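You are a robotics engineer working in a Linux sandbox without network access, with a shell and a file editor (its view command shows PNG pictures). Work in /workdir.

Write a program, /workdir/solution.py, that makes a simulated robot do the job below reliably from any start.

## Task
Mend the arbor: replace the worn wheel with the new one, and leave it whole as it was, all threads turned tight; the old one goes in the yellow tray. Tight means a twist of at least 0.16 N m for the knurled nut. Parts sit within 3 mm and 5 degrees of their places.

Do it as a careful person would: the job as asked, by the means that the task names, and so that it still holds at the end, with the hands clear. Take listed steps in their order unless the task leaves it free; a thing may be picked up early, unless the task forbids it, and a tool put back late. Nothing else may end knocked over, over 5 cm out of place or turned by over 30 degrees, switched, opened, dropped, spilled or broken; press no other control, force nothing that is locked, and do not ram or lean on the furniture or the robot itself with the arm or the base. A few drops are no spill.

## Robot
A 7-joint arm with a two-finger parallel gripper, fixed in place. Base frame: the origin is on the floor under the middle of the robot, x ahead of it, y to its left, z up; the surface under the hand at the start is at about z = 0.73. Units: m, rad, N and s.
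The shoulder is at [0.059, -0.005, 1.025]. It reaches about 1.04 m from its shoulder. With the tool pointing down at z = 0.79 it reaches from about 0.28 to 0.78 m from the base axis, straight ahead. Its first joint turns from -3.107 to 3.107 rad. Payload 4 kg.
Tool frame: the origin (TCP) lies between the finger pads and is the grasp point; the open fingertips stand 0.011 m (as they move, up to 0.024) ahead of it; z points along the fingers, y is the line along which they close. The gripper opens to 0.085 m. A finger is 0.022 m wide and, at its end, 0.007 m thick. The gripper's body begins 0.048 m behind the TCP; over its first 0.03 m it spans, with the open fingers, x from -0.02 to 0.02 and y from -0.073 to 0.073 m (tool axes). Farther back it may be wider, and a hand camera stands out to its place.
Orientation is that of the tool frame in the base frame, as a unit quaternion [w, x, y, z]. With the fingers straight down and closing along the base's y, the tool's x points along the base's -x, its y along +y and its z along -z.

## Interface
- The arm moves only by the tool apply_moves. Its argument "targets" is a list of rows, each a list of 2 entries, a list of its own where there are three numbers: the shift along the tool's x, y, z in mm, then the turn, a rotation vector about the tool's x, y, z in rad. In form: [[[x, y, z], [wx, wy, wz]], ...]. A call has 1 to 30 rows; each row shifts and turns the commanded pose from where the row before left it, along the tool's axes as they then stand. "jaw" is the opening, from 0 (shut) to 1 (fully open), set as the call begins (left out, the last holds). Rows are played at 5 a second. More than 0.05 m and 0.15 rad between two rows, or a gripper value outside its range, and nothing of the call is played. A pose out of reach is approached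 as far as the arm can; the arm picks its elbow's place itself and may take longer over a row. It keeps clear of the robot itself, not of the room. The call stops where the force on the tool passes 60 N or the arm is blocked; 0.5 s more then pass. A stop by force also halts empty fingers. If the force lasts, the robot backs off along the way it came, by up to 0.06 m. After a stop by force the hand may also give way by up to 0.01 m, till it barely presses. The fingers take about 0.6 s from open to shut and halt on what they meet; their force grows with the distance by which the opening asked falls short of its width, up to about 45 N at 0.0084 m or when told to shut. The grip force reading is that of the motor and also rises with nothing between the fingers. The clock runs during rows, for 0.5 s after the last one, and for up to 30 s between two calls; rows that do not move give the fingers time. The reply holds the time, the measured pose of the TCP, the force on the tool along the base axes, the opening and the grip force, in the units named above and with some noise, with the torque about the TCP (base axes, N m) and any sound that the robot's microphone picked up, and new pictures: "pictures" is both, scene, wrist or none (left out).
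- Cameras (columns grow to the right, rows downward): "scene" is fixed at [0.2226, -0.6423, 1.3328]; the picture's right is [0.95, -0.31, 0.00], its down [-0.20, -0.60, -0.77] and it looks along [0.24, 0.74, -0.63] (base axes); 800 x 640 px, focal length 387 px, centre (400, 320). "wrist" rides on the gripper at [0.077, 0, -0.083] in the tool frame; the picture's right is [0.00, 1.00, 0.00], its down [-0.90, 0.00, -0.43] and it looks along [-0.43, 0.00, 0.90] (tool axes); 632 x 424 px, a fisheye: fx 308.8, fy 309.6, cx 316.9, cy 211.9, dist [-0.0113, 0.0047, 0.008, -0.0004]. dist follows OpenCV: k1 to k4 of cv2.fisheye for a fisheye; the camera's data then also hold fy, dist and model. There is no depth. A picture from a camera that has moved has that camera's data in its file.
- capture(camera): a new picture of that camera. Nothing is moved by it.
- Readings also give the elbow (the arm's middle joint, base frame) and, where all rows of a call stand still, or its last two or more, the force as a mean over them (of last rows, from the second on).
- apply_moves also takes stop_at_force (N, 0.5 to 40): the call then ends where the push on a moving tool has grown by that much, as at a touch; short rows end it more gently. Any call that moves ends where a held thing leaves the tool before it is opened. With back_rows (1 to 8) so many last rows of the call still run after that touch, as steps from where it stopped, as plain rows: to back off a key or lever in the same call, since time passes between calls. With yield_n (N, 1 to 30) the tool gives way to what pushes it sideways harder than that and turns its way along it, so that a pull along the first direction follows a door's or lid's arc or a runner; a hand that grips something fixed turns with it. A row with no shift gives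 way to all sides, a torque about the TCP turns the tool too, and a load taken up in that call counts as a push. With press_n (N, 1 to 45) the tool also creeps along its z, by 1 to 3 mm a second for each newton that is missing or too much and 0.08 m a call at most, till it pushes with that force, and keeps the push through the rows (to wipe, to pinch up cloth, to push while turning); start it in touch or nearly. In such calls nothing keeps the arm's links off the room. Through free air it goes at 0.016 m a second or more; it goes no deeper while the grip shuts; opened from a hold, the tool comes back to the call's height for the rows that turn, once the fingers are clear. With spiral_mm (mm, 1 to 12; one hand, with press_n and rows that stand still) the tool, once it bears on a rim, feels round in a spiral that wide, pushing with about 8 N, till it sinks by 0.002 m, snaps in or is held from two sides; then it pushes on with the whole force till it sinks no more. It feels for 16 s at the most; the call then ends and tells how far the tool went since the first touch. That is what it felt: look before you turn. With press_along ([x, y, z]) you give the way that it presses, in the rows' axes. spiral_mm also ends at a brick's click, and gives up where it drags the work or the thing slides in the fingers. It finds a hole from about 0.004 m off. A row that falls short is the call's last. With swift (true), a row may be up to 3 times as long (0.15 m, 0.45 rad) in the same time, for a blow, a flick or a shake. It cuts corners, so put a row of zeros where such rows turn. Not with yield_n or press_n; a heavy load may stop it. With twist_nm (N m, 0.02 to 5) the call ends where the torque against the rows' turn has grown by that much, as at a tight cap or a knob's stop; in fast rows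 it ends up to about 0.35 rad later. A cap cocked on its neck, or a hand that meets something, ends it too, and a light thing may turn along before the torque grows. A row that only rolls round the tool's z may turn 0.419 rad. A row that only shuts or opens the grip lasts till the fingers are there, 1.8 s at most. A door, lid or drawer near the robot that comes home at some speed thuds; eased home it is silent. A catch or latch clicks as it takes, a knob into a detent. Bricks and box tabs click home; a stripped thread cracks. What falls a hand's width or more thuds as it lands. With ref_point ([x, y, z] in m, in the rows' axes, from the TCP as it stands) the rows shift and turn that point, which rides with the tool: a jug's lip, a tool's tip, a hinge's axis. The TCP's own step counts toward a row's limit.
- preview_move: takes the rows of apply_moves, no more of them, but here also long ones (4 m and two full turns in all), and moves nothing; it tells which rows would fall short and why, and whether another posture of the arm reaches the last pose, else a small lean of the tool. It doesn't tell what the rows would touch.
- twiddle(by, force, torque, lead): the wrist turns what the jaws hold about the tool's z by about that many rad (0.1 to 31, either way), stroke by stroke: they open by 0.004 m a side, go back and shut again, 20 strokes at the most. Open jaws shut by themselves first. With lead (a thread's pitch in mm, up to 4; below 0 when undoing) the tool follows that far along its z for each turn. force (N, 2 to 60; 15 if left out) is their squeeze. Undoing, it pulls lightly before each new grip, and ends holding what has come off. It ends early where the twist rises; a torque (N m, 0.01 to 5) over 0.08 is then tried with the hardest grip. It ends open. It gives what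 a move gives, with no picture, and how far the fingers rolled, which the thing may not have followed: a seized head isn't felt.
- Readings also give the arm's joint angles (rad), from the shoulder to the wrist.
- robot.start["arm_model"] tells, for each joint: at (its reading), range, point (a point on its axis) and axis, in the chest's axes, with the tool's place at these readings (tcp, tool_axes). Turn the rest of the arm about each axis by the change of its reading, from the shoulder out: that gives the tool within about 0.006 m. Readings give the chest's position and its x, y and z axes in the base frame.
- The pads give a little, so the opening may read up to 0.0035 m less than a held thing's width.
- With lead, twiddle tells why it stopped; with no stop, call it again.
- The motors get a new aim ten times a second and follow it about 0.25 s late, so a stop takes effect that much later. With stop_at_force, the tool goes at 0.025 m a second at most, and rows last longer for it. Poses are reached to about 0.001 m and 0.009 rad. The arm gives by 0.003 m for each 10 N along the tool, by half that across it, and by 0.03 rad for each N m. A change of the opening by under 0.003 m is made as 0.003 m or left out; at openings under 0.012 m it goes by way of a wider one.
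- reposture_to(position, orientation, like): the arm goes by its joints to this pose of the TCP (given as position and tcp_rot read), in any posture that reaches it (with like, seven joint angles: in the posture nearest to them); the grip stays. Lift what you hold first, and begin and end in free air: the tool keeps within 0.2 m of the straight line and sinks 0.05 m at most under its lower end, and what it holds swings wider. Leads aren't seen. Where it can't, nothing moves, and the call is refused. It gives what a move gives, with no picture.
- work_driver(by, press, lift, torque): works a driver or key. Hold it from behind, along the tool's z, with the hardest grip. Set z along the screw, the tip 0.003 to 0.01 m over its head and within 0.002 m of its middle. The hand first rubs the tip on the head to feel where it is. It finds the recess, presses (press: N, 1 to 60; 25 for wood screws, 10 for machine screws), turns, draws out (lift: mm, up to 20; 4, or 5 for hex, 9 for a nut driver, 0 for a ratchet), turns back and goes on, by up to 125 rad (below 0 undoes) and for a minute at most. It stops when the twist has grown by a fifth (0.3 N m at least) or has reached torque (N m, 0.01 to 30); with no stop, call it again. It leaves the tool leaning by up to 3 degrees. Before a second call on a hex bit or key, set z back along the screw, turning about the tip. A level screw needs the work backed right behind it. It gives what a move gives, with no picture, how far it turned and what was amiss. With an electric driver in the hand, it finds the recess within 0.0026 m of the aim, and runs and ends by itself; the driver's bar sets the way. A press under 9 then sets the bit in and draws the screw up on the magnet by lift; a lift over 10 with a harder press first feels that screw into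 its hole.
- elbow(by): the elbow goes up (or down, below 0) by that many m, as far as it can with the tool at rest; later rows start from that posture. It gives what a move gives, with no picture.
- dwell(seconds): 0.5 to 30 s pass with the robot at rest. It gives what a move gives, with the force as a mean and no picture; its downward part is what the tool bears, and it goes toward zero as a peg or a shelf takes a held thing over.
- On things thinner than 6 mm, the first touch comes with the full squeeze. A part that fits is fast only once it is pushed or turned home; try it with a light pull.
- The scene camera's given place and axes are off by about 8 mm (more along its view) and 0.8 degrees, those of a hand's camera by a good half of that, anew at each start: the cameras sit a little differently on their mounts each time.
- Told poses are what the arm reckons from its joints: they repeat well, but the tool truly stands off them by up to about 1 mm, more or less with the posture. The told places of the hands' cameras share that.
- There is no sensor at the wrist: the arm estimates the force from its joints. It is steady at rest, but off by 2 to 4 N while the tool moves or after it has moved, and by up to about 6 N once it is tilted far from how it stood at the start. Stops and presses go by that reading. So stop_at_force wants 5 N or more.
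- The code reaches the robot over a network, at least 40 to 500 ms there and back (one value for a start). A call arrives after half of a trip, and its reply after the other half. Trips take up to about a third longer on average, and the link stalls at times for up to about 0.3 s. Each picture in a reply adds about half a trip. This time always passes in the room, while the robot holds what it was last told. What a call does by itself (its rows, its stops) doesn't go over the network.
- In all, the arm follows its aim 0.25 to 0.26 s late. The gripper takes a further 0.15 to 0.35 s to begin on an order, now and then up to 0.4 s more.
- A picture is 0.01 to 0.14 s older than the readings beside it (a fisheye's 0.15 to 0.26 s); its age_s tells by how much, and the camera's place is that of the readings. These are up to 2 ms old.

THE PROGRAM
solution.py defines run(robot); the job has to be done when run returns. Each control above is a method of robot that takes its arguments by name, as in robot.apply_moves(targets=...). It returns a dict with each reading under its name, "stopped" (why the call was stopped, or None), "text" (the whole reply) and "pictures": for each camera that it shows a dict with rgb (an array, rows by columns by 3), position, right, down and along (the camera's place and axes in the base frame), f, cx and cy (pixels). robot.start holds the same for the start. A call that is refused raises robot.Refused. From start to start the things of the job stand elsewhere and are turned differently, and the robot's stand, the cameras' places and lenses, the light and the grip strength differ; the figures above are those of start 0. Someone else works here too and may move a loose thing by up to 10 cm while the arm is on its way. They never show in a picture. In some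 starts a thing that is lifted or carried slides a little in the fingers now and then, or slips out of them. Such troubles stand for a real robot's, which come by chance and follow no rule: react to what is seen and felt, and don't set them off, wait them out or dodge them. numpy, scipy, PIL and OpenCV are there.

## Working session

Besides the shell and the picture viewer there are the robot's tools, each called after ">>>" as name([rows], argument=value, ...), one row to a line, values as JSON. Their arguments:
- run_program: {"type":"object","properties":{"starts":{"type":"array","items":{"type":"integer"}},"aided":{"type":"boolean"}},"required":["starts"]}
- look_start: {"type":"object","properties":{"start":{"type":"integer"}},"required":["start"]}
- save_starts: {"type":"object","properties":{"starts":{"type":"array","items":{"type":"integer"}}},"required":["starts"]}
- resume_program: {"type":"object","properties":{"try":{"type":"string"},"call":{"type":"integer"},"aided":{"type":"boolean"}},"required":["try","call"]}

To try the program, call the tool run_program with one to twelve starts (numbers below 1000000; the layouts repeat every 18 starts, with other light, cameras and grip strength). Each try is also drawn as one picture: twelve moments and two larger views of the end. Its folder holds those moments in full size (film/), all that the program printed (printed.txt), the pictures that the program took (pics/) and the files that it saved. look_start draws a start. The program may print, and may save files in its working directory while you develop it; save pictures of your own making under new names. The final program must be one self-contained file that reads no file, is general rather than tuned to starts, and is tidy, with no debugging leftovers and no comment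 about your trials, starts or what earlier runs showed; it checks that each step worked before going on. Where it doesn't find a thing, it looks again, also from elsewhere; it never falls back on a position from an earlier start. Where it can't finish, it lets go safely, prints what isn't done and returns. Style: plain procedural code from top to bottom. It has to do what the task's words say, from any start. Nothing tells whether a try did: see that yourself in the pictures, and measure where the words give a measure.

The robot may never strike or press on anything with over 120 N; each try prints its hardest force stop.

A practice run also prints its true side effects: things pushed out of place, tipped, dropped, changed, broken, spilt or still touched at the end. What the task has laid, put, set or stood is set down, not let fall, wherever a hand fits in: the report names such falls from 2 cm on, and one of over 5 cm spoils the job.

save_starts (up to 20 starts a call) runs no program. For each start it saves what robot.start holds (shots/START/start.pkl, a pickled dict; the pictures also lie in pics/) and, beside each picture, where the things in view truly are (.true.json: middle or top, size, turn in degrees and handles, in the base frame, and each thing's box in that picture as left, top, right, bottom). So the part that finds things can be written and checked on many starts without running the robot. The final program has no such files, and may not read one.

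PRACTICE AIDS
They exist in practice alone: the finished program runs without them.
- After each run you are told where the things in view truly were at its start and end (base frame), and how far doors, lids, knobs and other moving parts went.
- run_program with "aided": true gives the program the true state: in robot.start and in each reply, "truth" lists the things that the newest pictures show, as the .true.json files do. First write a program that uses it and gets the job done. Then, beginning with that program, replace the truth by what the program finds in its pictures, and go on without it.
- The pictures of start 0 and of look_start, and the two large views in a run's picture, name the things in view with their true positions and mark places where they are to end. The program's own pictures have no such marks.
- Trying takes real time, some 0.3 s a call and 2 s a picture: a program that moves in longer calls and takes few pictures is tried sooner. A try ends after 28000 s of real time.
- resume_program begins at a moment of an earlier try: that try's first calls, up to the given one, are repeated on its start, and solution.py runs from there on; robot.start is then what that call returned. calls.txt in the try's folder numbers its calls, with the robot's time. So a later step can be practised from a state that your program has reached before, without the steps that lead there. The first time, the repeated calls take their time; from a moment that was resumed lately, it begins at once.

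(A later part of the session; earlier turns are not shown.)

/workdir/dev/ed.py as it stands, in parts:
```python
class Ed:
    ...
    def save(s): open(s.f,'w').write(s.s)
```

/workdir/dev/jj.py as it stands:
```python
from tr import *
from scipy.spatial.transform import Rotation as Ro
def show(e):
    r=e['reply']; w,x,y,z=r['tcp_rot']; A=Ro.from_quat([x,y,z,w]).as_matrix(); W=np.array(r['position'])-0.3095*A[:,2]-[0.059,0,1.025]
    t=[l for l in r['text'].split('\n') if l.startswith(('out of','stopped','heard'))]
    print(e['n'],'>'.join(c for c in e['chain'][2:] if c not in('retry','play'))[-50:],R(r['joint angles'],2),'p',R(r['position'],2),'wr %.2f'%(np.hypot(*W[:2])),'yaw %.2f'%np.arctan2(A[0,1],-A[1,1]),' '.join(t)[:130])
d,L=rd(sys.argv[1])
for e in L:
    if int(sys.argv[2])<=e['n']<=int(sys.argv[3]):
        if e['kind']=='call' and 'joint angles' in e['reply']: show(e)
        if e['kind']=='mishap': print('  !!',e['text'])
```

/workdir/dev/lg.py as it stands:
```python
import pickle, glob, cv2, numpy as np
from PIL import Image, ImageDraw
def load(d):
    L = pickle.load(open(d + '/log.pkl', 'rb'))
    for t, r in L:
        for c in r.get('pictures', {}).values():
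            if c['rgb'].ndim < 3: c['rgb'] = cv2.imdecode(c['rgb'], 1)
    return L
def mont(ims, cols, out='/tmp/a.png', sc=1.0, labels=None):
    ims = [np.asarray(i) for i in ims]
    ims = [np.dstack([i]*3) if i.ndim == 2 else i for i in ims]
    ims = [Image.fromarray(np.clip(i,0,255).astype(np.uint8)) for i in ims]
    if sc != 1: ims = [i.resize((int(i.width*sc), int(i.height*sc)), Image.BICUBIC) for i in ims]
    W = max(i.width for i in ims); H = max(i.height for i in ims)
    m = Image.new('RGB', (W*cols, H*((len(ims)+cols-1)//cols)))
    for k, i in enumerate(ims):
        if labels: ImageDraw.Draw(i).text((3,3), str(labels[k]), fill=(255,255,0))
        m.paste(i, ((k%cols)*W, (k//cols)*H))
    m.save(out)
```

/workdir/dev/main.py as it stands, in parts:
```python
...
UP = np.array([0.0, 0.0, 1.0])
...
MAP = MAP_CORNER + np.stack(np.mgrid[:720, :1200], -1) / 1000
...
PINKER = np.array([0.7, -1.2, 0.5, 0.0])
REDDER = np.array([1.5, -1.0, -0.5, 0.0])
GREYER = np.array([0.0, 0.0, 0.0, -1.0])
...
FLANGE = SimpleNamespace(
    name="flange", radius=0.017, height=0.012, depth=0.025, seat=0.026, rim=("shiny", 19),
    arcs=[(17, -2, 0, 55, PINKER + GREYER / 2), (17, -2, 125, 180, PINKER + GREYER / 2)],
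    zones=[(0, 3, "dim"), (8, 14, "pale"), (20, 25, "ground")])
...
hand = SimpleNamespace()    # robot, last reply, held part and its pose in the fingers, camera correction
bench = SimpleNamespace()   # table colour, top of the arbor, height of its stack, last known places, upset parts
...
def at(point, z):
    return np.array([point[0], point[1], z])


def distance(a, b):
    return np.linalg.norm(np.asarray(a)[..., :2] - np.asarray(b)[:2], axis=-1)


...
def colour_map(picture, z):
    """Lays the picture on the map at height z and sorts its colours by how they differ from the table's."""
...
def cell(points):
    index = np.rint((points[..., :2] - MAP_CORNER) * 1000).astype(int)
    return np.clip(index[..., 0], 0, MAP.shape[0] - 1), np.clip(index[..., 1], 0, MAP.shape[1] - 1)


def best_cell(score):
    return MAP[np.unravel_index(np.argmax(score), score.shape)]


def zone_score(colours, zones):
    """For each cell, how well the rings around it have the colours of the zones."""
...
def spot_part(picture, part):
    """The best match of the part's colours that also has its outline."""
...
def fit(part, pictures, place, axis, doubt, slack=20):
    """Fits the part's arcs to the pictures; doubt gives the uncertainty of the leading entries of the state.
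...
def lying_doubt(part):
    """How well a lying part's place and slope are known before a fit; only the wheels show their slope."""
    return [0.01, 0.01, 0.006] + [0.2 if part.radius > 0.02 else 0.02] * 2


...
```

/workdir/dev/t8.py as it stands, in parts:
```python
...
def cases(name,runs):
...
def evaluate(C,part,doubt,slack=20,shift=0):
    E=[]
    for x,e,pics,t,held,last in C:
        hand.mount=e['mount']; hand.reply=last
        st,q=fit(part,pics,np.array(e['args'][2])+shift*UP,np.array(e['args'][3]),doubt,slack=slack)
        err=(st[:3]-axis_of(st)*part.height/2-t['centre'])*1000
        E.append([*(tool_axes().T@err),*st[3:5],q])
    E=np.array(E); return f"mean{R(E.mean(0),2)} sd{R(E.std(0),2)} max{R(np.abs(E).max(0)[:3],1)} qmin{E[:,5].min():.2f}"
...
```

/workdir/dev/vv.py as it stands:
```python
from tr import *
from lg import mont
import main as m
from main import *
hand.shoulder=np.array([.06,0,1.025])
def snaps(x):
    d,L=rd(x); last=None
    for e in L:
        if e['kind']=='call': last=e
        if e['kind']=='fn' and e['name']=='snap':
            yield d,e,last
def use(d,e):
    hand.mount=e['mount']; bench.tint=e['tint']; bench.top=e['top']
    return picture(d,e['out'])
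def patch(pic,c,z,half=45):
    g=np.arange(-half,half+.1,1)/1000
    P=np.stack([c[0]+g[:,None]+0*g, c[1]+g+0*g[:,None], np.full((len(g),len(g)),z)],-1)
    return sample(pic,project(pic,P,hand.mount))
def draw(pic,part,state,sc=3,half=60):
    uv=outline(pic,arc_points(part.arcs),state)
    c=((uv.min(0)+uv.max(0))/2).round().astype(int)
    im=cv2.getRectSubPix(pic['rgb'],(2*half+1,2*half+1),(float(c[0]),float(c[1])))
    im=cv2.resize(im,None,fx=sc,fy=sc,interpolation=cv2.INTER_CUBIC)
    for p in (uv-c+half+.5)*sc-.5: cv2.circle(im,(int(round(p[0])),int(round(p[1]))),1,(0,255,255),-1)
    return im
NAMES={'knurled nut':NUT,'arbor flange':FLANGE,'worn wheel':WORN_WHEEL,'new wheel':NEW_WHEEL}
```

```bash
cd /workdir/dev; python3 jj.py 028_start3018 88 136 | grep -v "roll\|set_open"; python3 tr.py 028_start3018 92 97 | cut -c1-250;  python3 tr.py 028_start3018 133 190 | grep -v ">go x\|set_opening" | sed 's/new wh\[[^]]*\]\/[0-9]* //; s/arbor \[.*knurle[^ ]* [^ ]* [^ ]* //' | cut -c1-200 | head -60
```

```text
88 take_off>is_on_spindle>stack_height>lower>go [-0.74, 0.88, -1.25, 1.79, 0.91, 1.19, 1.57] p [0.49, -0.01, 0.87] wr 0.43 yaw 2.38 stopped in row 3: the force on the tool changed by as much as was asked; the commanded pose now lies on the row's line, as far alo
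89 take_off>is_on_spindle>stack_height>go [-0.74, 0.87, -1.26, 1.8, 0.92, 1.19, 1.57] p [0.49, -0.01, 0.88] wr 0.43 yaw 2.39 
90 take_off>free_place>look>rise>go [-0.75, 0.84, -1.29, 1.76, 0.86, 1.24, 1.61] p [0.49, -0.01, 0.9] wr 0.43 yaw 2.39 
92 take_off>free_place>look>travel>go [-1.39, -0.22, -1.1, 2.51, -0.47, 0.58, 0.64] p [0.29, -0.0, 0.9] wr 0.16 yaw -0.02 
95 take_off>lift_off>reach_for_stack>travel>go [-1.39, -0.56, -0.73, 2.28, -0.54, 1.18, 0.88] p [0.28, -0.0, 1.0] wr 0.16 yaw -0.01 stopped in row 5: the arm was blocked (arm near the robot's body); the commanded pose is now the measured one
  !! the arm was stopped on its way
97 take_off>is_on_spindle>stack_height>travel>go [-1.38, -0.57, -0.68, 2.17, -0.5, 1.3, 0.85] p [0.28, -0.0, 1.03] wr 0.16 yaw -0.01 
98 e_off>is_on_spindle>stack_height>travel>straighten [-0.01, 0.43, -0.02, 1.19, 0.01, 1.52, -0.01] p [0.55, 0.0, 1.08] wr 0.49 yaw -0.00 
99 take_off>is_on_spindle>stack_height>travel>go [-0.03, 0.45, -0.02, 1.79, 0.0, 0.9, 0.0] p [0.49, -0.01, 0.9] wr 0.43 yaw -0.01 
100 take_off>is_on_spindle>stack_height>lower>go [-0.02, 0.49, -0.01, 1.82, 0.01, 0.84, -0.01] p [0.49, -0.01, 0.87] wr 0.43 yaw -0.02 stopped in row 11: the force on the tool changed by as much as was asked; the commanded pose now lies on the row's line, as far al
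101 take_off>is_on_spindle>stack_height>lower>go [-0.03, 0.49, -0.01, 1.82, 0.01, 0.84, -0.01] p [0.49, -0.01, 0.87] wr 0.43 yaw -0.02 stopped in row 3: the force on the tool changed by as much as was asked; the commanded pose now lies on the row's line, as far alo
102 take_off>is_on_spindle>stack_height>go [-0.03, 0.48, -0.02, 1.82, 0.01, 0.83, -0.0] p [0.49, -0.01, 0.88] wr 0.43 yaw -0.01 
103 take_off>free_place>look>rise>go [-0.04, 0.45, -0.02, 1.78, 0.0, 0.91, 0.0] p [0.49, -0.01, 0.9] wr 0.43 yaw -0.01 
105 take_off>free_place>look>travel>go [-0.04, -0.09, -0.03, 2.53, 0.0, 0.5, -0.01] p [0.29, -0.0, 0.9] wr 0.16 yaw -0.02 
108 take_off>lift_off>reach_for_stack>travel>go [-0.02, 0.45, -0.01, 1.79, 0.0, 0.91, -0.0] p [0.49, -0.0, 0.9] wr 0.43 yaw -0.01 
109 take_off>lift_off>reach_for_stack>travel>go [-0.02, 0.48, -0.01, 1.82, 0.01, 0.84, 0.0] p [0.49, -0.01, 0.88] wr 0.43 yaw -0.01 
110 take_off>lift_off>reach_for_stack>lower>go [-0.02, 0.51, -0.01, 1.84, 0.0, 0.8, -0.01] p [0.49, -0.01, 0.86] wr 0.43 yaw -0.02 
113 take_off>lift_off>go [-0.02, 0.45, -0.01, 1.78, 0.01, 0.92, -0.0] p [0.49, -0.01, 0.9] wr 0.43 yaw -0.01 
114 take_off>park>set_down>travel>go [-0.5, 0.42, 0.04, 1.83, -0.02, 0.89, 0.54] p [0.42, -0.21, 0.9] wr 0.42 yaw -0.02 
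115 take_off>park>set_down>travel>go [-0.5, 0.61, 0.04, 1.93, -0.04, 0.6, 0.55] p [0.42, -0.21, 0.8] wr 0.42 yaw -0.01 
116 take_off>park>set_down>lower>go [-0.51, 0.71, 0.03, 1.95, -0.04, 0.48, 0.56] p [0.42, -0.21, 0.76] wr 0.42 yaw -0.01 stopped in row 18: the force on the tool changed by as much as was asked; the commanded pose now lies on the row's line, as far al
118 take_off>park>set_down>rise>go [-0.5, 0.43, 0.04, 1.82, -0.02, 0.89, 0.54] p [0.42, -0.21, 0.9] wr 0.42 yaw -0.01 
120 take_off>is_on_spindle>stack_height>travel>go [-0.03, 0.45, -0.01, 1.78, 0.0, 0.91, 0.0] p [0.49, -0.01, 0.9] wr 0.43 yaw -0.01 
121 take_off>is_on_spindle>stack_height>lower>go [-0.03, 0.51, -0.01, 1.83, 0.0, 0.8, 0.0] p [0.49, -0.01, 0.86] wr 0.43 yaw -0.01 stopped in row 14: the force on the tool changed by as much as was asked; the commanded pose now lies on the row's line, as far al
122 take_off>is_on_spindle>stack_height>lower>go [-0.03, 0.51, -0.01, 1.83, 0.0, 0.8, 0.0] p [0.49, -0.01, 0.86] wr 0.43 yaw -0.01 stopped in row 3: the force on the tool changed by as much as was asked; the commanded pose now lies on the row's line, as far alo
123 take_off>is_on_spindle>stack_height>go [-0.02, 0.5, -0.01, 1.84, 0.01, 0.8, -0.0] p [0.49, -0.01, 0.87] wr 0.43 yaw -0.01 
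124 take_off>lift_off>reach_for_stack>rise>go [-0.03, 0.45, -0.01, 1.78, 0.0, 0.91, 0.0] p [0.49, -0.01, 0.9] wr 0.43 yaw -0.01 
126 take_off>lift_off>reach_for_stack>travel>go [-0.03, 0.45, -0.01, 1.78, 0.0, 0.91, 0.0] p [0.49, -0.01, 0.9] wr 0.43 yaw -0.01 
127 take_off>lift_off>reach_for_stack>travel>go [-0.02, 0.5, -0.01, 1.83, 0.01, 0.81, -0.01] p [0.49, -0.01, 0.87] wr 0.43 yaw -0.01 
128 take_off>lift_off>reach_for_stack>lower>go [-0.02, 0.53, -0.01, 1.87, 0.0, 0.74, -0.01] p [0.49, -0.01, 0.85] wr 0.43 yaw -0.02 
131 take_off>lift_off>go [-0.02, 0.45, -0.0, 1.79, 0.01, 0.9, -0.01] p [0.49, -0.01, 0.9] wr 0.43 yaw -0.02 
132 take_off>lay_in_tray>search>look>travel>go [-0.21, 0.53, 0.07, 1.58, -0.04, 1.04, 0.06] p [0.52, -0.12, 0.92] wr 0.48 yaw -0.23 heard: thud stopped in row 4: the held thing left the tool; the commanded pose is now the measured one
133 take_off>lay_in_tray>search>look>travel>go [-0.21, 0.53, 0.07, 1.59, -0.04, 1.03, 0.06] p [0.52, -0.12, 0.92] wr 0.48 yaw -0.23 
  !! the worn wheel slipped out of the fingers
135 take_off>is_on_spindle>stack_height>travel>go [0.02, 0.45, 0.04, 1.79, -0.03, 0.91, -0.18] p [0.49, -0.01, 0.9] wr 0.43 yaw -0.23 
136 take_off>is_on_spindle>stack_height>lower>go [0.01, 0.54, 0.04, 1.85, -0.04, 0.75, -0.18] p [0.49, -0.01, 0.85] wr 0.43 yaw -0.23 stopped in row 20: the force on the tool changed by as much as was asked; the commanded pose now lies on the row's line, as far al
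92 208s run>take_off>free_place>look>travel>go x19  p[0.2853, -0.0035, 0.9004] F[1.0, 2.0, -1.0] Tz0.15 w0.0852 
93 SNAP run>take_off>free_place>look>snap new wh[0.564, 0.207, 0.747]/0 arbor [0.489, -0.005, 0.844]/0 knurle[0.424, 0.16, 0.737]/0 worn w[0.489, -0.005, 0.83]/0
   stack_height 0.8496
94 210s >take_off>lift_off>reach_for_stack>set_opening x1 {'jaw': 0.541} p[0.2853, -0.0033, 0.9003] F[1.0, 2.0, -1.0] Tz0.18 w0.046 
95 212s un>take_off>lift_off>reach_for_stack>travel>go x5  p[0.2849, -0.0022, 0.9954] F[2.0, 1.0, 1.0] Tz0.01 w0.046 stopped in row 5: the arm was blocked (arm near the robot's body); the
   !! take_off: the arm was stopped on its way
96 214s ake_off>is_on_spindle>stack_height>set_opening x1 {'jaw': 0.212} p[0.285, -0.0023, 0.9954] F[2.0, 1.0, 1.0] Tz0.01 w0.018 
97 215s >take_off>is_on_spindle>stack_height>travel>go x2  p[0.2847, -0.002, 1.0301] F[-0.0, 2.0, 1.0] Tz-0.18 w0.018 
   !! take_off: the worn wheel slipped out of the fingers
   stack_height 0.8225
   stack_height 0.8225
   take_off None
141 SNAP run>stow_worn_wheel>search>look>snap worn w[0.53, -0.066, 0.755]/50
   tray_outline [array([ 0.60600877, -0.2257804 ]), np.float64(-0.039978175861778986), np.True_]
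   spot_part None
143 SNAP run>stow_worn_wheel>pick_up>search>look>snap worn w[0.53, -0.066, 0.755]/50
   fit worn wheel n1 [0.5334, -0.0655, 0.751, 0.0244, -0.1247] q0.38
   spot_part None
145 SNAP run>stow_worn_wheel>pick_up>search>look>snap worn w[0.53, -0.066, 0.755]/50
   fit worn wheel n1 [0.5351, -0.0664, 0.75, 0.0395, -0.1026] q0.34
   spot_part None
147 SNAP run>stow_worn_wheel>pick_up>search>look>snap worn w[0.53, -0.066, 0.755]/50
   fit worn wheel n1 [0.5337, -0.0704, 0.7501, 0.0664, 0.1506] q0.50
   spot_part None
149 SNAP run>stow_worn_wheel>pick_up>search>look>snap worn w[0.53, -0.066, 0.755]/50
   spot_part None
151 SNAP run>stow_worn_wheel>pick_up>search>look>snap worn w[0.53, -0.066, 0.755]/50
   spot_part None
153 SNAP run>stow_worn_wheel>pick_up>search>look>snap worn w[0.53, -0.066, 0.755]/50
   spot_part None
155 SNAP run>stow_worn_wheel>pick_up>search>look>snap worn w[0.53, -0.066, 0.755]/50
   spot_part None
157 SNAP run>stow_worn_wheel>pick_up>search>look>snap worn w[0.53, -0.066, 0.755]/50
   spot_part None
159 SNAP run>stow_worn_wheel>pick_up>search>look>snap worn w[0.53, -0.066, 0.755]/50
   spot_part None
161 SNAP run>stow_worn_wheel>pick_up>search>look>snap worn w[0.53, -0.066, 0.755]/50
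   spot_part None
163 SNAP rn_wheel>pick_up>lay_flat>free_place>look>snap worn w[0.53, -0.066, 0.755]/50
165 SNAP w_worn_wheel>pick_up>lay_flat>search>look>snap worn w[0.53, -0.066, 0.755]/50
   standing_outline [None, None]
167 SNAP w_worn_wheel>pick_up>lay_flat>search>look>snap worn w[0.53, -0.066, 0.755]/50
   standing_outline [None, None]
169 SNAP w_worn_wheel>pick_up>lay_flat>search>look>snap worn w[0.53, -0.066, 0.755]/50
   standing_outline [None, None]
171 SNAP w_worn_wheel>pick_up>lay_flat>search>look>snap worn w[0.53, -0.066, 0.755]/50
   standing_outline [None, None]
173 SNAP w_worn_wheel>pick_up>lay_flat>search>look>snap worn w[0.53, -0.066, 0.755]/50
   standing_outline [None, None]
175 SNAP w_worn_wheel>pick_up>lay_flat>search>look>snap worn w[0.53, -0.066, 0.755]/50
   standing_outline [array([ 0.52950001, -0.066     ]), array([ 1.00000000e+00, -2.22044605e-16,  1.22464680e-16])]
177 SNAP w_worn_wheel>pick_up>lay_flat>search>look>snap worn w[0.53, -0.066, 0.755]/50
   standing_outline [None, None]
179 SNAP w_worn_wheel>pick_up>lay_flat>search>look>snap worn w[0.53, -0.066, 0.755]/50
   standing_outline [None, None]
181 SNAP w_worn_wheel>pick_up>lay_flat>search>look>snap worn w[0.53, -0.066, 0.755]/50
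   standing_outline [array([ 0.53000003, -0.062     ]), array([ 8.94426112e-01, -4.47215753e-01,  1.22464680e-16])]
183 SNAP w_worn_wheel>pick_up>lay_flat>search>look>snap worn w[0.53, -0.066, 0.755]/50
   standing_outline [None, None]
185 SNAP w_worn_wheel>pick_up>lay_flat>search>look>snap worn w[0.53, -0.066, 0.755]/50
   standing_outline [None, None]
187 SNAP w_worn_wheel>pick_up>lay_flat>search>look>snap worn w[0.53, -0.066, 0.755]/50
   standing_outline [None, None]
   !! stow_worn_wheel: the worn wheel is nowhere to be seen
189 SNAP run>stow_worn_wheel>search>look>snap worn w[0.53, -0.066, 0.755]/50
   tray_outline [array([ 0.60592151, -0.22625183]), np.float64(-0.039195206501295266), np.True_]
   spot_part None
```

```bash
cd /workdir/dev; python3 - <<'E'
from vv import *
ims=[]
for d,e,last in snaps('028_start3018'):
    if 133<last['n']<150 and len(ims)<4:
        ims.append(use(d,e)['rgb']); print(last['n'])
Image.fromarray(np.vstack([np.hstack(ims[:2]),np.hstack(ims[2:])])).save('/tmp/a.png')
E
```

```text
141
143
145
147
```

View /tmp/a.png

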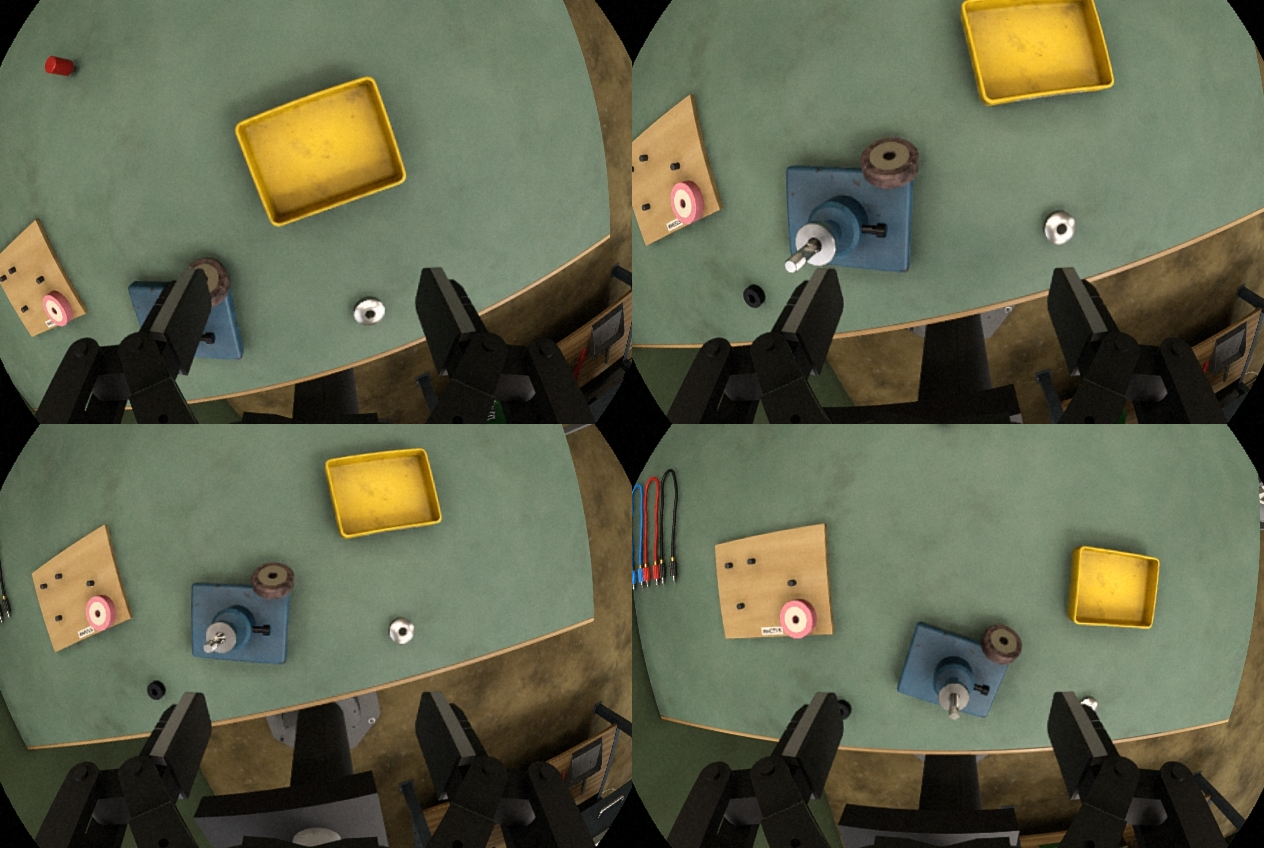

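```bash
cd /workdir/runs/026_start3018; ls pics/*wrist.png | wc -l; grep -n "capture\|repost" calls.txt | awk '{print $1":"$2}' | cut -d: -f2,3 | tr '\n' ' ' | cut -c1-2500; echo; ls pics | grep wrist.png | tr '\n' ' ' | cut -c1-600
```

```text
150
1:8.4 3:10.1 5:13.5 7:17.8 9:20.2 11:23.1 13:25.1 15:27.7 17:30.4 19:35.3 21:38.6 23:41.1 25:43.7 27:47.0 36:62.3 93:208.9 105:236.2 119:261.8 133:289.3 135:293.6 138:297.9 147:314.1 164:346.9 166:349.1 168:351.6 170:354.6 172:359.0 174:361.6 176:364.8 178:367.2 180:370.4 182:373.9 184:377.2 186:381.5 188:383.9 190:386.8 192:389.8 194:393.0 196:396.0 198:398.5 200:401.7 202:403.9 204:408.2 206:410.6 208:413.4 210:416.1 212:418.4 214:421.6 216:423.9 218:428.1 220:431.8 222:435.0 224:438.5 226:443.1 228:446.1 230:448.8 232:451.8 234:456.2 236:458.8 238:461.8 240:464.2 242:466.6 244:470.3 246:474.4 248:477.9 250:482.1 252:488.7 254:491.1 256:494.7 258:497.7 260:500.9 262:504.1 264:506.5 266:509.8 268:512.0 270:517.0 272:519.5 274:522.3 276:525.5 278:527.7 280:532.0 282:536.4 284:540.3 286:543.2 288:547.7 290:550.7 292:553.2 294:556.4 296:561.0 298:563.7 300:566.8 302:569.3 304:572.4 306:576.0 308:579.5 310:583.8 312:586.3 314:589.3 316:592.3 318:595.3 320:598.5 322:601.6 324:603.8 326:608.2 328:610.6 330:613.4 332:616.6 334:618.8 336:623.8 338:627.6 340:630.8 342:634.4 344:638.0 346:643.7 348:646.0 350:648.6 352:651.3 354:654.5 356:659.1 358:661.7 360:664.9 362:667.4 364:671.2 366:674.7 368:678.2 370:682.5 372:685.0 374:687.9 376:691.0 378:694.0 380:697.8 382:700.2 384:703.6 386:705.8 388:710.1 390:712.5 392:715.4 394:719.1 396:721.4 398:726.4 400:730.8 402:734.6 404:737.4 406:741.7 408:744.2 410:746.6 413:751.3 422:769.0 439:802.1 442:805.8 451:821.1 526:994.3 

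000_wrist.png 004_wrist.png 006_wrist.png 009_wrist.png 012_wrist.png 014_wrist.png 016_wrist.png 019_wrist.png 022_wrist.png 024_wrist.png 027_wrist.png 030_wrist.png 032_wrist.png 035_wrist.png 046_wrist.png 121_wrist.png 151_wrist.png 167_wrist.png 169_wrist.png 172_wrist.png 182_wrist.png 201_wrist.png 203_wrist.png 206_wrist.png 208_wrist.png 210_wrist.png 212_wrist.png 214_wrist.png 216_wrist.png 219_wrist.png 221_wrist.png 223_wrist.png 225_wrist.png 227_wrist.png 229_wrist.png 231_wrist.png 234_wrist.png 236_wrist.png 238_wrist.png 240_wrist.png 242_wrist.png 244_wrist.png 246_wrist.pn
```

```bash
cd /workdir/runs/026_start3018; python3 - <<'E'
import glob, numpy as np
from PIL import Image
F=sorted(glob.glob('pics/*_wrist.png'))
sel=[F[i] for i in (18,21,22,30,-9,-8,-7,-6,-5)]
print(sel)
I=[np.array(Image.open(f).convert('RGB'))[:330,70:570] for f in sel]
Image.fromarray(np.vstack([np.hstack(I[i:i+3]) for i in (0,3,6)])).save('/tmp/a.png')
E
```

```text
['pics/169_wrist.png', 'pics/201_wrist.png', 'pics/203_wrist.png', 'pics/221_wrist.png', 'pics/457_wrist.png', 'pics/459_wrist.png', 'pics/461_wrist.png', 'pics/465_wrist.png', 'pics/474_wrist.png']
```

View /tmp/a.png

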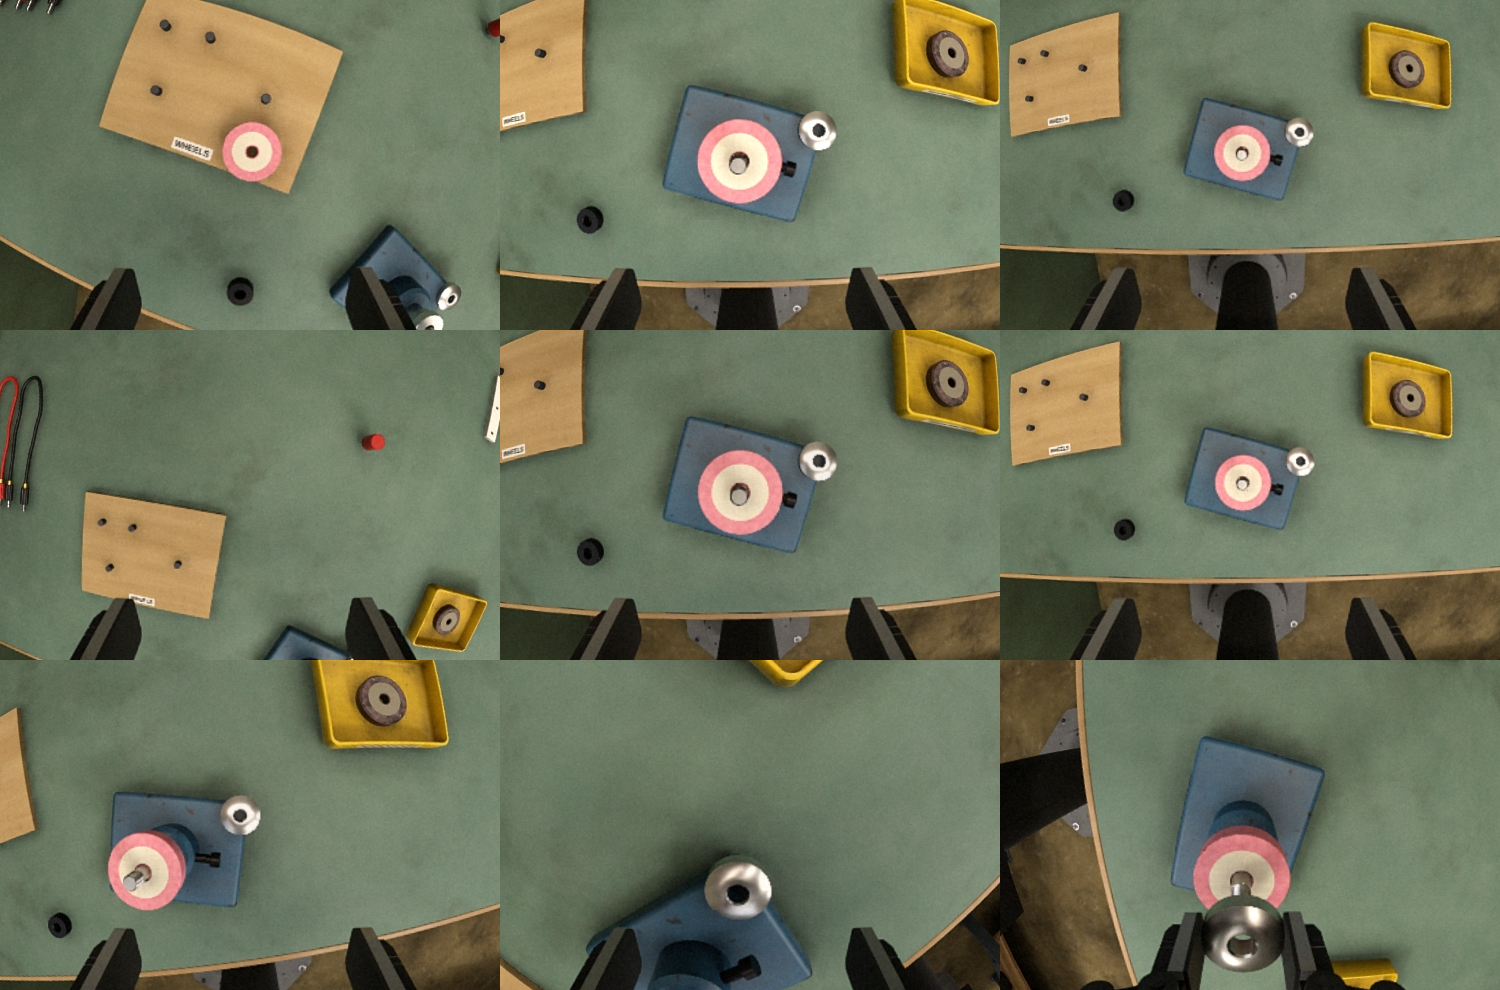

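```bash
cd /workdir/dev; cat ../runs/026_start3018/pics/201_wrist.json | head -c 700; echo; cat > pj.py <<'E'
from vv import *
def load(f):
    j=json.load(open(f[:-4]+'.json')); p={k:(np.array(v) if isinstance(v,list) else v) for k,v in j.items()}
    p['rgb']=np.array(Image.open(f).convert('RGB')); s=cv2.GaussianBlur(p['rgb'].astype(np.float32),(0,0),0.8); p['image']=np.dstack([s,s.std(-1)]); p['last_row']=262
    return p
E
python3 - <<'E'
from pj import *
hand.mount=np.zeros(6); bench.tint=None; bench.top=np.array([0.489,-0.005,0.864])
colour_map(load('../runs/026_start3018/pics/004_wrist.png'),0.73)
rows=[]
for n in ('201','203','457','459','461'):
    p=load(f'../runs/026_start3018/pics/{n}_wrist.png'); z=0.746
    C=colour_map(p,z); S=cv2.blur(zone_score(C,FLANGE.zones),(5,5)); S[distance(MAP,[0.51,-0.07])>0.03]=0
    pl=best_cell(S); print(n,pl,S.max(),[round(float(zone_score(C,[zz])[cell(pl)]),2) for zz in FLANGE.zones],fit(FLANGE,[p],at(pl,z),UP,lying_doubt(FLANGE),slack=6)[1],spot_part(p,FLANGE))
    i,j=cell(pl); s=np.s_[i-45:i+46,j-45:j+46]
    P=patch(p,pl,z)[...,:3].clip(0,255).astype(np.uint8); M=np.dstack([C['pale'][s],C['ground'][s],C['dim'][s]])*255
    rows.append(cv2.resize(np.vstack([P,M]),None,fx=3,fy=3,interpolation=cv2.INTER_NEAREST))
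Image.fromarray(np.hstack(rows)).save('/tmp/a.png')
E
cat t7.py t8.py | head -70
```

```text
{"position": [0.503, -0.0065, 1.0279], "right": [-0.0122, -0.9999, -0.0001], "down": [-0.9702, 0.0119, 0.2418], "along": [-0.2418, 0.0031, -0.9703], "f": 308.8, "cx": 316.9, "cy": 211.9, "fy": 309.6, "dist": [-0.0113, 0.0047, 0.008, -0.0004], "model": "fisheye", "age_s": 0.184}
201 [ 0.509 -0.072] 0.9541061 [1.0, 1.0, 0.99] 0.5 None
203 [ 0.51  -0.071] 0.9276768 [1.0, 1.0, 0.99] 0.5 None
457 [ 0.51  -0.072] 0.9499277 [1.0, 1.0, 0.99] 0.5 None
459 [ 0.509 -0.071] 0.9288114 [1.0, 1.0, 0.99] 0.55 [ 0.509 -0.071]
461 [ 0.508 -0.068] 0.9591725 [1.0, 1.0, 1.0] 0.6 [ 0.508 -0.068]
# true pose in the fingers at each in-hand picture
from vv import *
for x in sys.argv[1:]:
    d,L=rd(x); last=None; row=[]
    for e in L:
        if e['kind']=='call':
            if e['name']=='capture' and e['part']:
                tn=[k for k,p in NAMES.items() if p.name==e['part']][0]; t=truth(e['reply']).get(tn)
                hand.reply=last
                if t: row.append(f"{e['n']}:{e['part'][:3]}{R(tool_axes().T@(np.array(t['centre'])-last['position'])*1000,0)}/{t['tilt']}")
            elif e['name']!='capture': last=e['reply']
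        if e['kind']=='mishap' and 'slipped' in e['text']: row.append(f"SLIP{e['n']}")
    print(x,' '.join(row).replace('.0','').replace(', ',','))
# refit logged fits with other arcs: errors against truth
from vv import *
import copy
def cases(name,runs):
    part=[p for p in NAMES.values() if p.name==name][0]; tn=[k for k,p in NAMES.items() if p is part][0]
    for x in runs:
        d,L=rd(x); T={}
        for e in L:
            if e['kind']=='call':
                c=e
                if e['name']=='capture': T=truth(e['reply'])
                else: last=e['reply']
            if e['kind']=='fn' and e['name']=='fit' and e['args'][0]==name and not e['kw'] and tn in T:
                if len(e['args'][1])==1 and not c['part']: continue
                yield x,e,[picture(d,p) for p in e['args'][1]],T[tn],bool(c['part']),last
def evaluate(C,part,doubt,slack=20,shift=0):
    E=[]
    for x,e,pics,t,held,last in C:
        hand.mount=e['mount']; hand.reply=last
        st,q=fit(part,pics,np.array(e['args'][2])+shift*UP,np.array(e['args'][3]),doubt,slack=slack)
        err=(st[:3]-axis_of(st)*part.height/2-t['centre'])*1000
        E.append([*(tool_axes().T@err),*st[3:5],q])
    E=np.array(E); return f"mean{R(E.mean(0),2)} sd{R(E.std(0),2)} max{R(np.abs(E).max(0)[:3],1)} qmin{E[:,5].min():.2f}"
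if __name__=='__main__':
    C=list(cases('flange',['009_start%d'%k for k in (36,37,38,40,45,53)]))
    lying=[c for c in C if not c[4]]; held=[c for c in C if c[4]]
    p=copy.copy(FLANGE)
    for h in (-3,-2):
      for nm,c in (('L/PL',(LIGHTER,PINKER+LIGHTER)),('P',(PINKER,PINKER)),('P+.2L',(PINKER+.2*LIGHTER,PINKER+.2*LIGHTER))):
        for bore in ([],[(5.5,0,0,180,-LIGHTER)]):
            p.arcs=bore+[(17,h,0,55,c[0]),(17,h,125,180,c[1])]
            print(h,nm,len(bore),'lying',evaluate(lying[::2],p,lying_doubt(p),shift=-.003))
            print(h,nm,len(bore),'held ',evaluate(held,p,[.004]*3+[.05]*2,shift=-.002))
```

View /tmp/a.png

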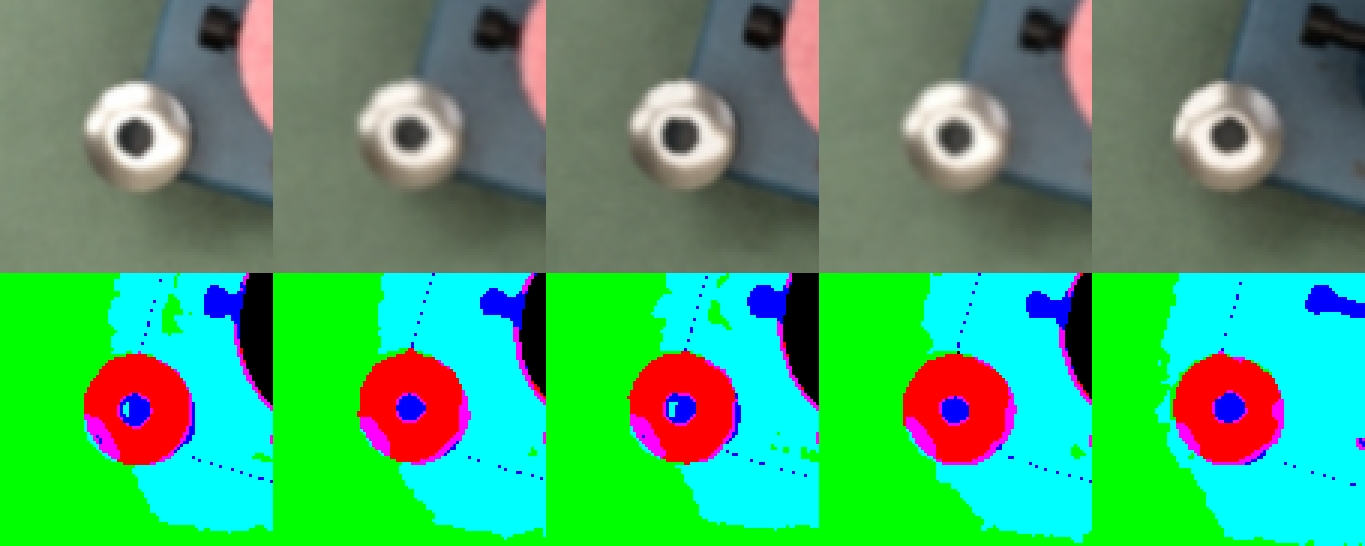

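```bash
cd /workdir/dev; cat > /tmp/e1.py <<'E'
import sys; sys.path.insert(0,'/workdir/dev')
from t8 import *
from pj import load
runs=[d.split('/')[-1] for p in ('016_','021_','024_') for d in sorted(glob.glob(f'/workdir/runs/{p}*'))]
C=[c for c in cases('flange',runs) if c[3]['tilt']<30 and np.hypot(*(np.array(c[1]['args'][2])-c[3]['centre'])[:2])<0.02]
lying=[c for c in C if not c[4]]; held=[c for c in C if c[4]]; print(len(lying),len(held))
P=[load(f'/workdir/runs/026_start3018/pics/{n}_wrist.png') for n in ('201','203','457','459','461')]
p=copy.copy(FLANGE)
for nm,c in (('old',PINKER+GREYER/2),('P+G',PINKER+GREYER),('P+G+R/3',PINKER+GREYER+REDDER/3),('P+G/2+R/5',PINKER+GREYER/2+REDDER/5),('P+G+R/5',PINKER+GREYER+REDDER/5)):
    p.arcs=[(17,-2,0,55,c),(17,-2,125,180,c)]
    print(nm,'lying',evaluate(lying,p,lying_doubt(p)))
    print(nm,'held ',evaluate(held,p,[.004]*3+[.05]*2))
    hand.mount=np.zeros(6); print('   blue',[fit(p,[q],np.array([0.509,-0.071,0.746]),UP,lying_doubt(p),slack=6)[1] for q in P])
E
time python3 /tmp/e1.py
```

```text
117 18
old lying mean[0.26, -0.23, -0.4, 0.0, -0.0, 0.87] sd[0.87, 0.87, 0.49, 0.0, 0.0, 0.11] max[2.6, 1.9, 2.0] qmin0.60
old held  mean[-0.51, 0.01, 0.27, 0.0, -0.01, 0.95] sd[0.86, 0.75, 0.6, 0.01, 0.01, 0.06] max[1.7, 1.9, 1.8] qmin0.80
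   blue [np.float64(0.5), np.float64(0.5), np.float64(0.5), np.float64(0.55), np.float64(0.6)]
P+G lying mean[0.28, -0.2, -0.62, 0.0, -0.0, 0.69] sd[0.87, 0.86, 0.53, 0.0, 0.0, 0.12] max[2.7, 1.9, 2.5] qmin0.42
P+G held  mean[-0.48, 0.01, 0.23, 0.0, -0.01, 0.96] sd[0.87, 0.74, 0.56, 0.01, 0.01, 0.06] max[1.7, 1.8, 1.7] qmin0.80
   blue [np.float64(0.5), np.float64(0.6), np.float64(0.5), np.float64(0.55), np.float64(0.575)]
P+G+R/3 lying mean[0.32, -0.23, -0.45, 0.0, -0.0, 0.95] sd[0.85, 0.88, 0.5, 0.0, 0.0, 0.07] max[2.6, 1.9, 2.0] qmin0.65
P+G+R/3 held  mean[-0.56, 0.01, 0.32, 0.0, -0.01, 0.95] sd[0.87, 0.75, 0.63, 0.01, 0.01, 0.07] max[1.8, 1.9, 1.9] qmin0.80
   blue [np.float64(0.525), np.float64(0.675), np.float64(0.5), np.float64(0.6), np.float64(0.65)]
P+G/2+R/5 lying mean[0.26, -0.25, -0.3, 0.0, -0.0, 0.97] sd[0.86, 0.88, 0.49, 0.0, 0.0, 0.05] max[2.6, 1.9, 1.8] qmin0.72
P+G/2+R/5 held  mean[-0.56, 0.02, 0.31, -0.0, -0.01, 0.93] sd[0.86, 0.76, 0.69, 0.01, 0.01, 0.08] max[1.8, 2.0, 2.2] qmin0.75
   blue [np.float64(0.5), np.float64(0.725), np.float64(0.5), np.float64(0.6), np.float64(0.7)]
P+G+R/5 lying mean[0.33, -0.23, -0.52, 0.0, -0.0, 0.91] sd[0.86, 0.87, 0.5, 0.0, 0.0, 0.09] max[2.6, 1.9, 2.1] qmin0.62
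P+G+R/5 held  mean[-0.53, 0.01, 0.29, 0.0, -0.01, 0.95] sd[0.86, 0.75, 0.59, 0.01, 0.01, 0.06] max[1.8, 1.9, 1.7] qmin0.80
   blue [np.float64(0.5), np.float64(0.65), np.float64(0.5), np.float64(0.6), np.float64(0.65)]
real	0m48.584s
user	0m46.834s
sys	0m1.196s
```

```bash
cd /workdir/dev; sed -i "s|^for nm,c in .*|for nm,c in (('R/5+L/10',PINKER+GREYER/2+REDDER/5+LIGHTER/10),('R/5+L/5',PINKER+GREYER/2+REDDER/5+LIGHTER/5),('R/3+L/5',PINKER+GREYER/2+REDDER/3+LIGHTER/5),('L/5',PINKER+GREYER/2+LIGHTER/5),('G+R/3+L/3',PINKER+GREYER+REDDER/3+LIGHTER/3)):|" /tmp/e1.py; python3 /tmp/e1.py
```

```text
117 18
R/5+L/10 lying mean[0.06, -0.27, 0.26, 0.0, -0.0, 1.0] sd[0.86, 0.88, 0.5, 0.0, 0.0, 0.02] max[2.4, 2.0, 1.5] qmin0.75
R/5+L/10 held  mean[-0.5, 0.05, 0.31, -0.0, -0.01, 0.93] sd[0.86, 0.77, 0.81, 0.01, 0.01, 0.09] max[1.7, 2.1, 2.6] qmin0.75
   blue [np.float64(0.875), np.float64(0.9), np.float64(0.9), np.float64(0.85), np.float64(1.0)]
R/5+L/5 lying mean[-0.1, -0.3, 0.67, -0.0, -0.0, 0.98] sd[0.85, 0.88, 0.52, 0.0, 0.0, 0.04] max[2.2, 2.0, 2.1] qmin0.70
R/5+L/5 held  mean[-0.59, 0.16, 0.74, -0.01, -0.02, 0.78] sd[0.97, 0.72, 1.39, 0.01, 0.01, 0.13] max[1.9, 2.1, 3.6] qmin0.50
   blue [np.float64(0.95), np.float64(0.925), np.float64(0.9), np.float64(0.85), np.float64(1.0)]
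R/3+L/5 lying mean[-0.06, -0.3, 0.59, -0.0, -0.0, 0.99] sd[0.85, 0.89, 0.53, 0.0, 0.0, 0.03] max[2.3, 2.0, 2.1] qmin0.80
R/3+L/5 held  mean[-0.64, 0.07, 0.84, -0.01, -0.02, 0.74] sd[0.99, 0.7, 1.65, 0.01, 0.02, 0.18] max[1.9, 1.9, 4.8] qmin0.40
   blue [np.float64(0.925), np.float64(0.95), np.float64(0.975), np.float64(0.925), np.float64(1.0)]
L/5 lying mean[-0.16, -0.29, 0.81, -0.0, -0.0, 0.93] sd[0.84, 0.88, 0.53, 0.0, 0.0, 0.07] max[2.1, 2.1, 2.2] qmin0.62
L/5 held  mean[-0.51, 0.16, 0.81, -0.01, -0.02, 0.75] sd[0.88, 0.89, 1.24, 0.01, 0.01, 0.1] max[1.9, 2.1, 3.1] qmin0.55
   blue [np.float64(0.875), np.float64(0.775), np.float64(0.725), np.float64(0.8), np.float64(0.95)]
G+R/3+L/3 lying mean[-0.14, -0.31, 0.79, -0.0, -0.0, 0.93] sd[0.83, 0.88, 0.54, 0.0, 0.0, 0.06] max[2.1, 2.1, 2.4] qmin0.68
G+R/3+L/3 held  mean[-0.78, 0.26, 1.54, -0.01, -0.03, 0.72] sd[0.95, 0.83, 1.75, 0.01, 0.02, 0.1] max[2.2, 2.0, 4.0] qmin0.55
   blue [np.float64(0.95), np.float64(0.775), np.float64(0.825), np.float64(0.75), np.float64(1.0)]
```

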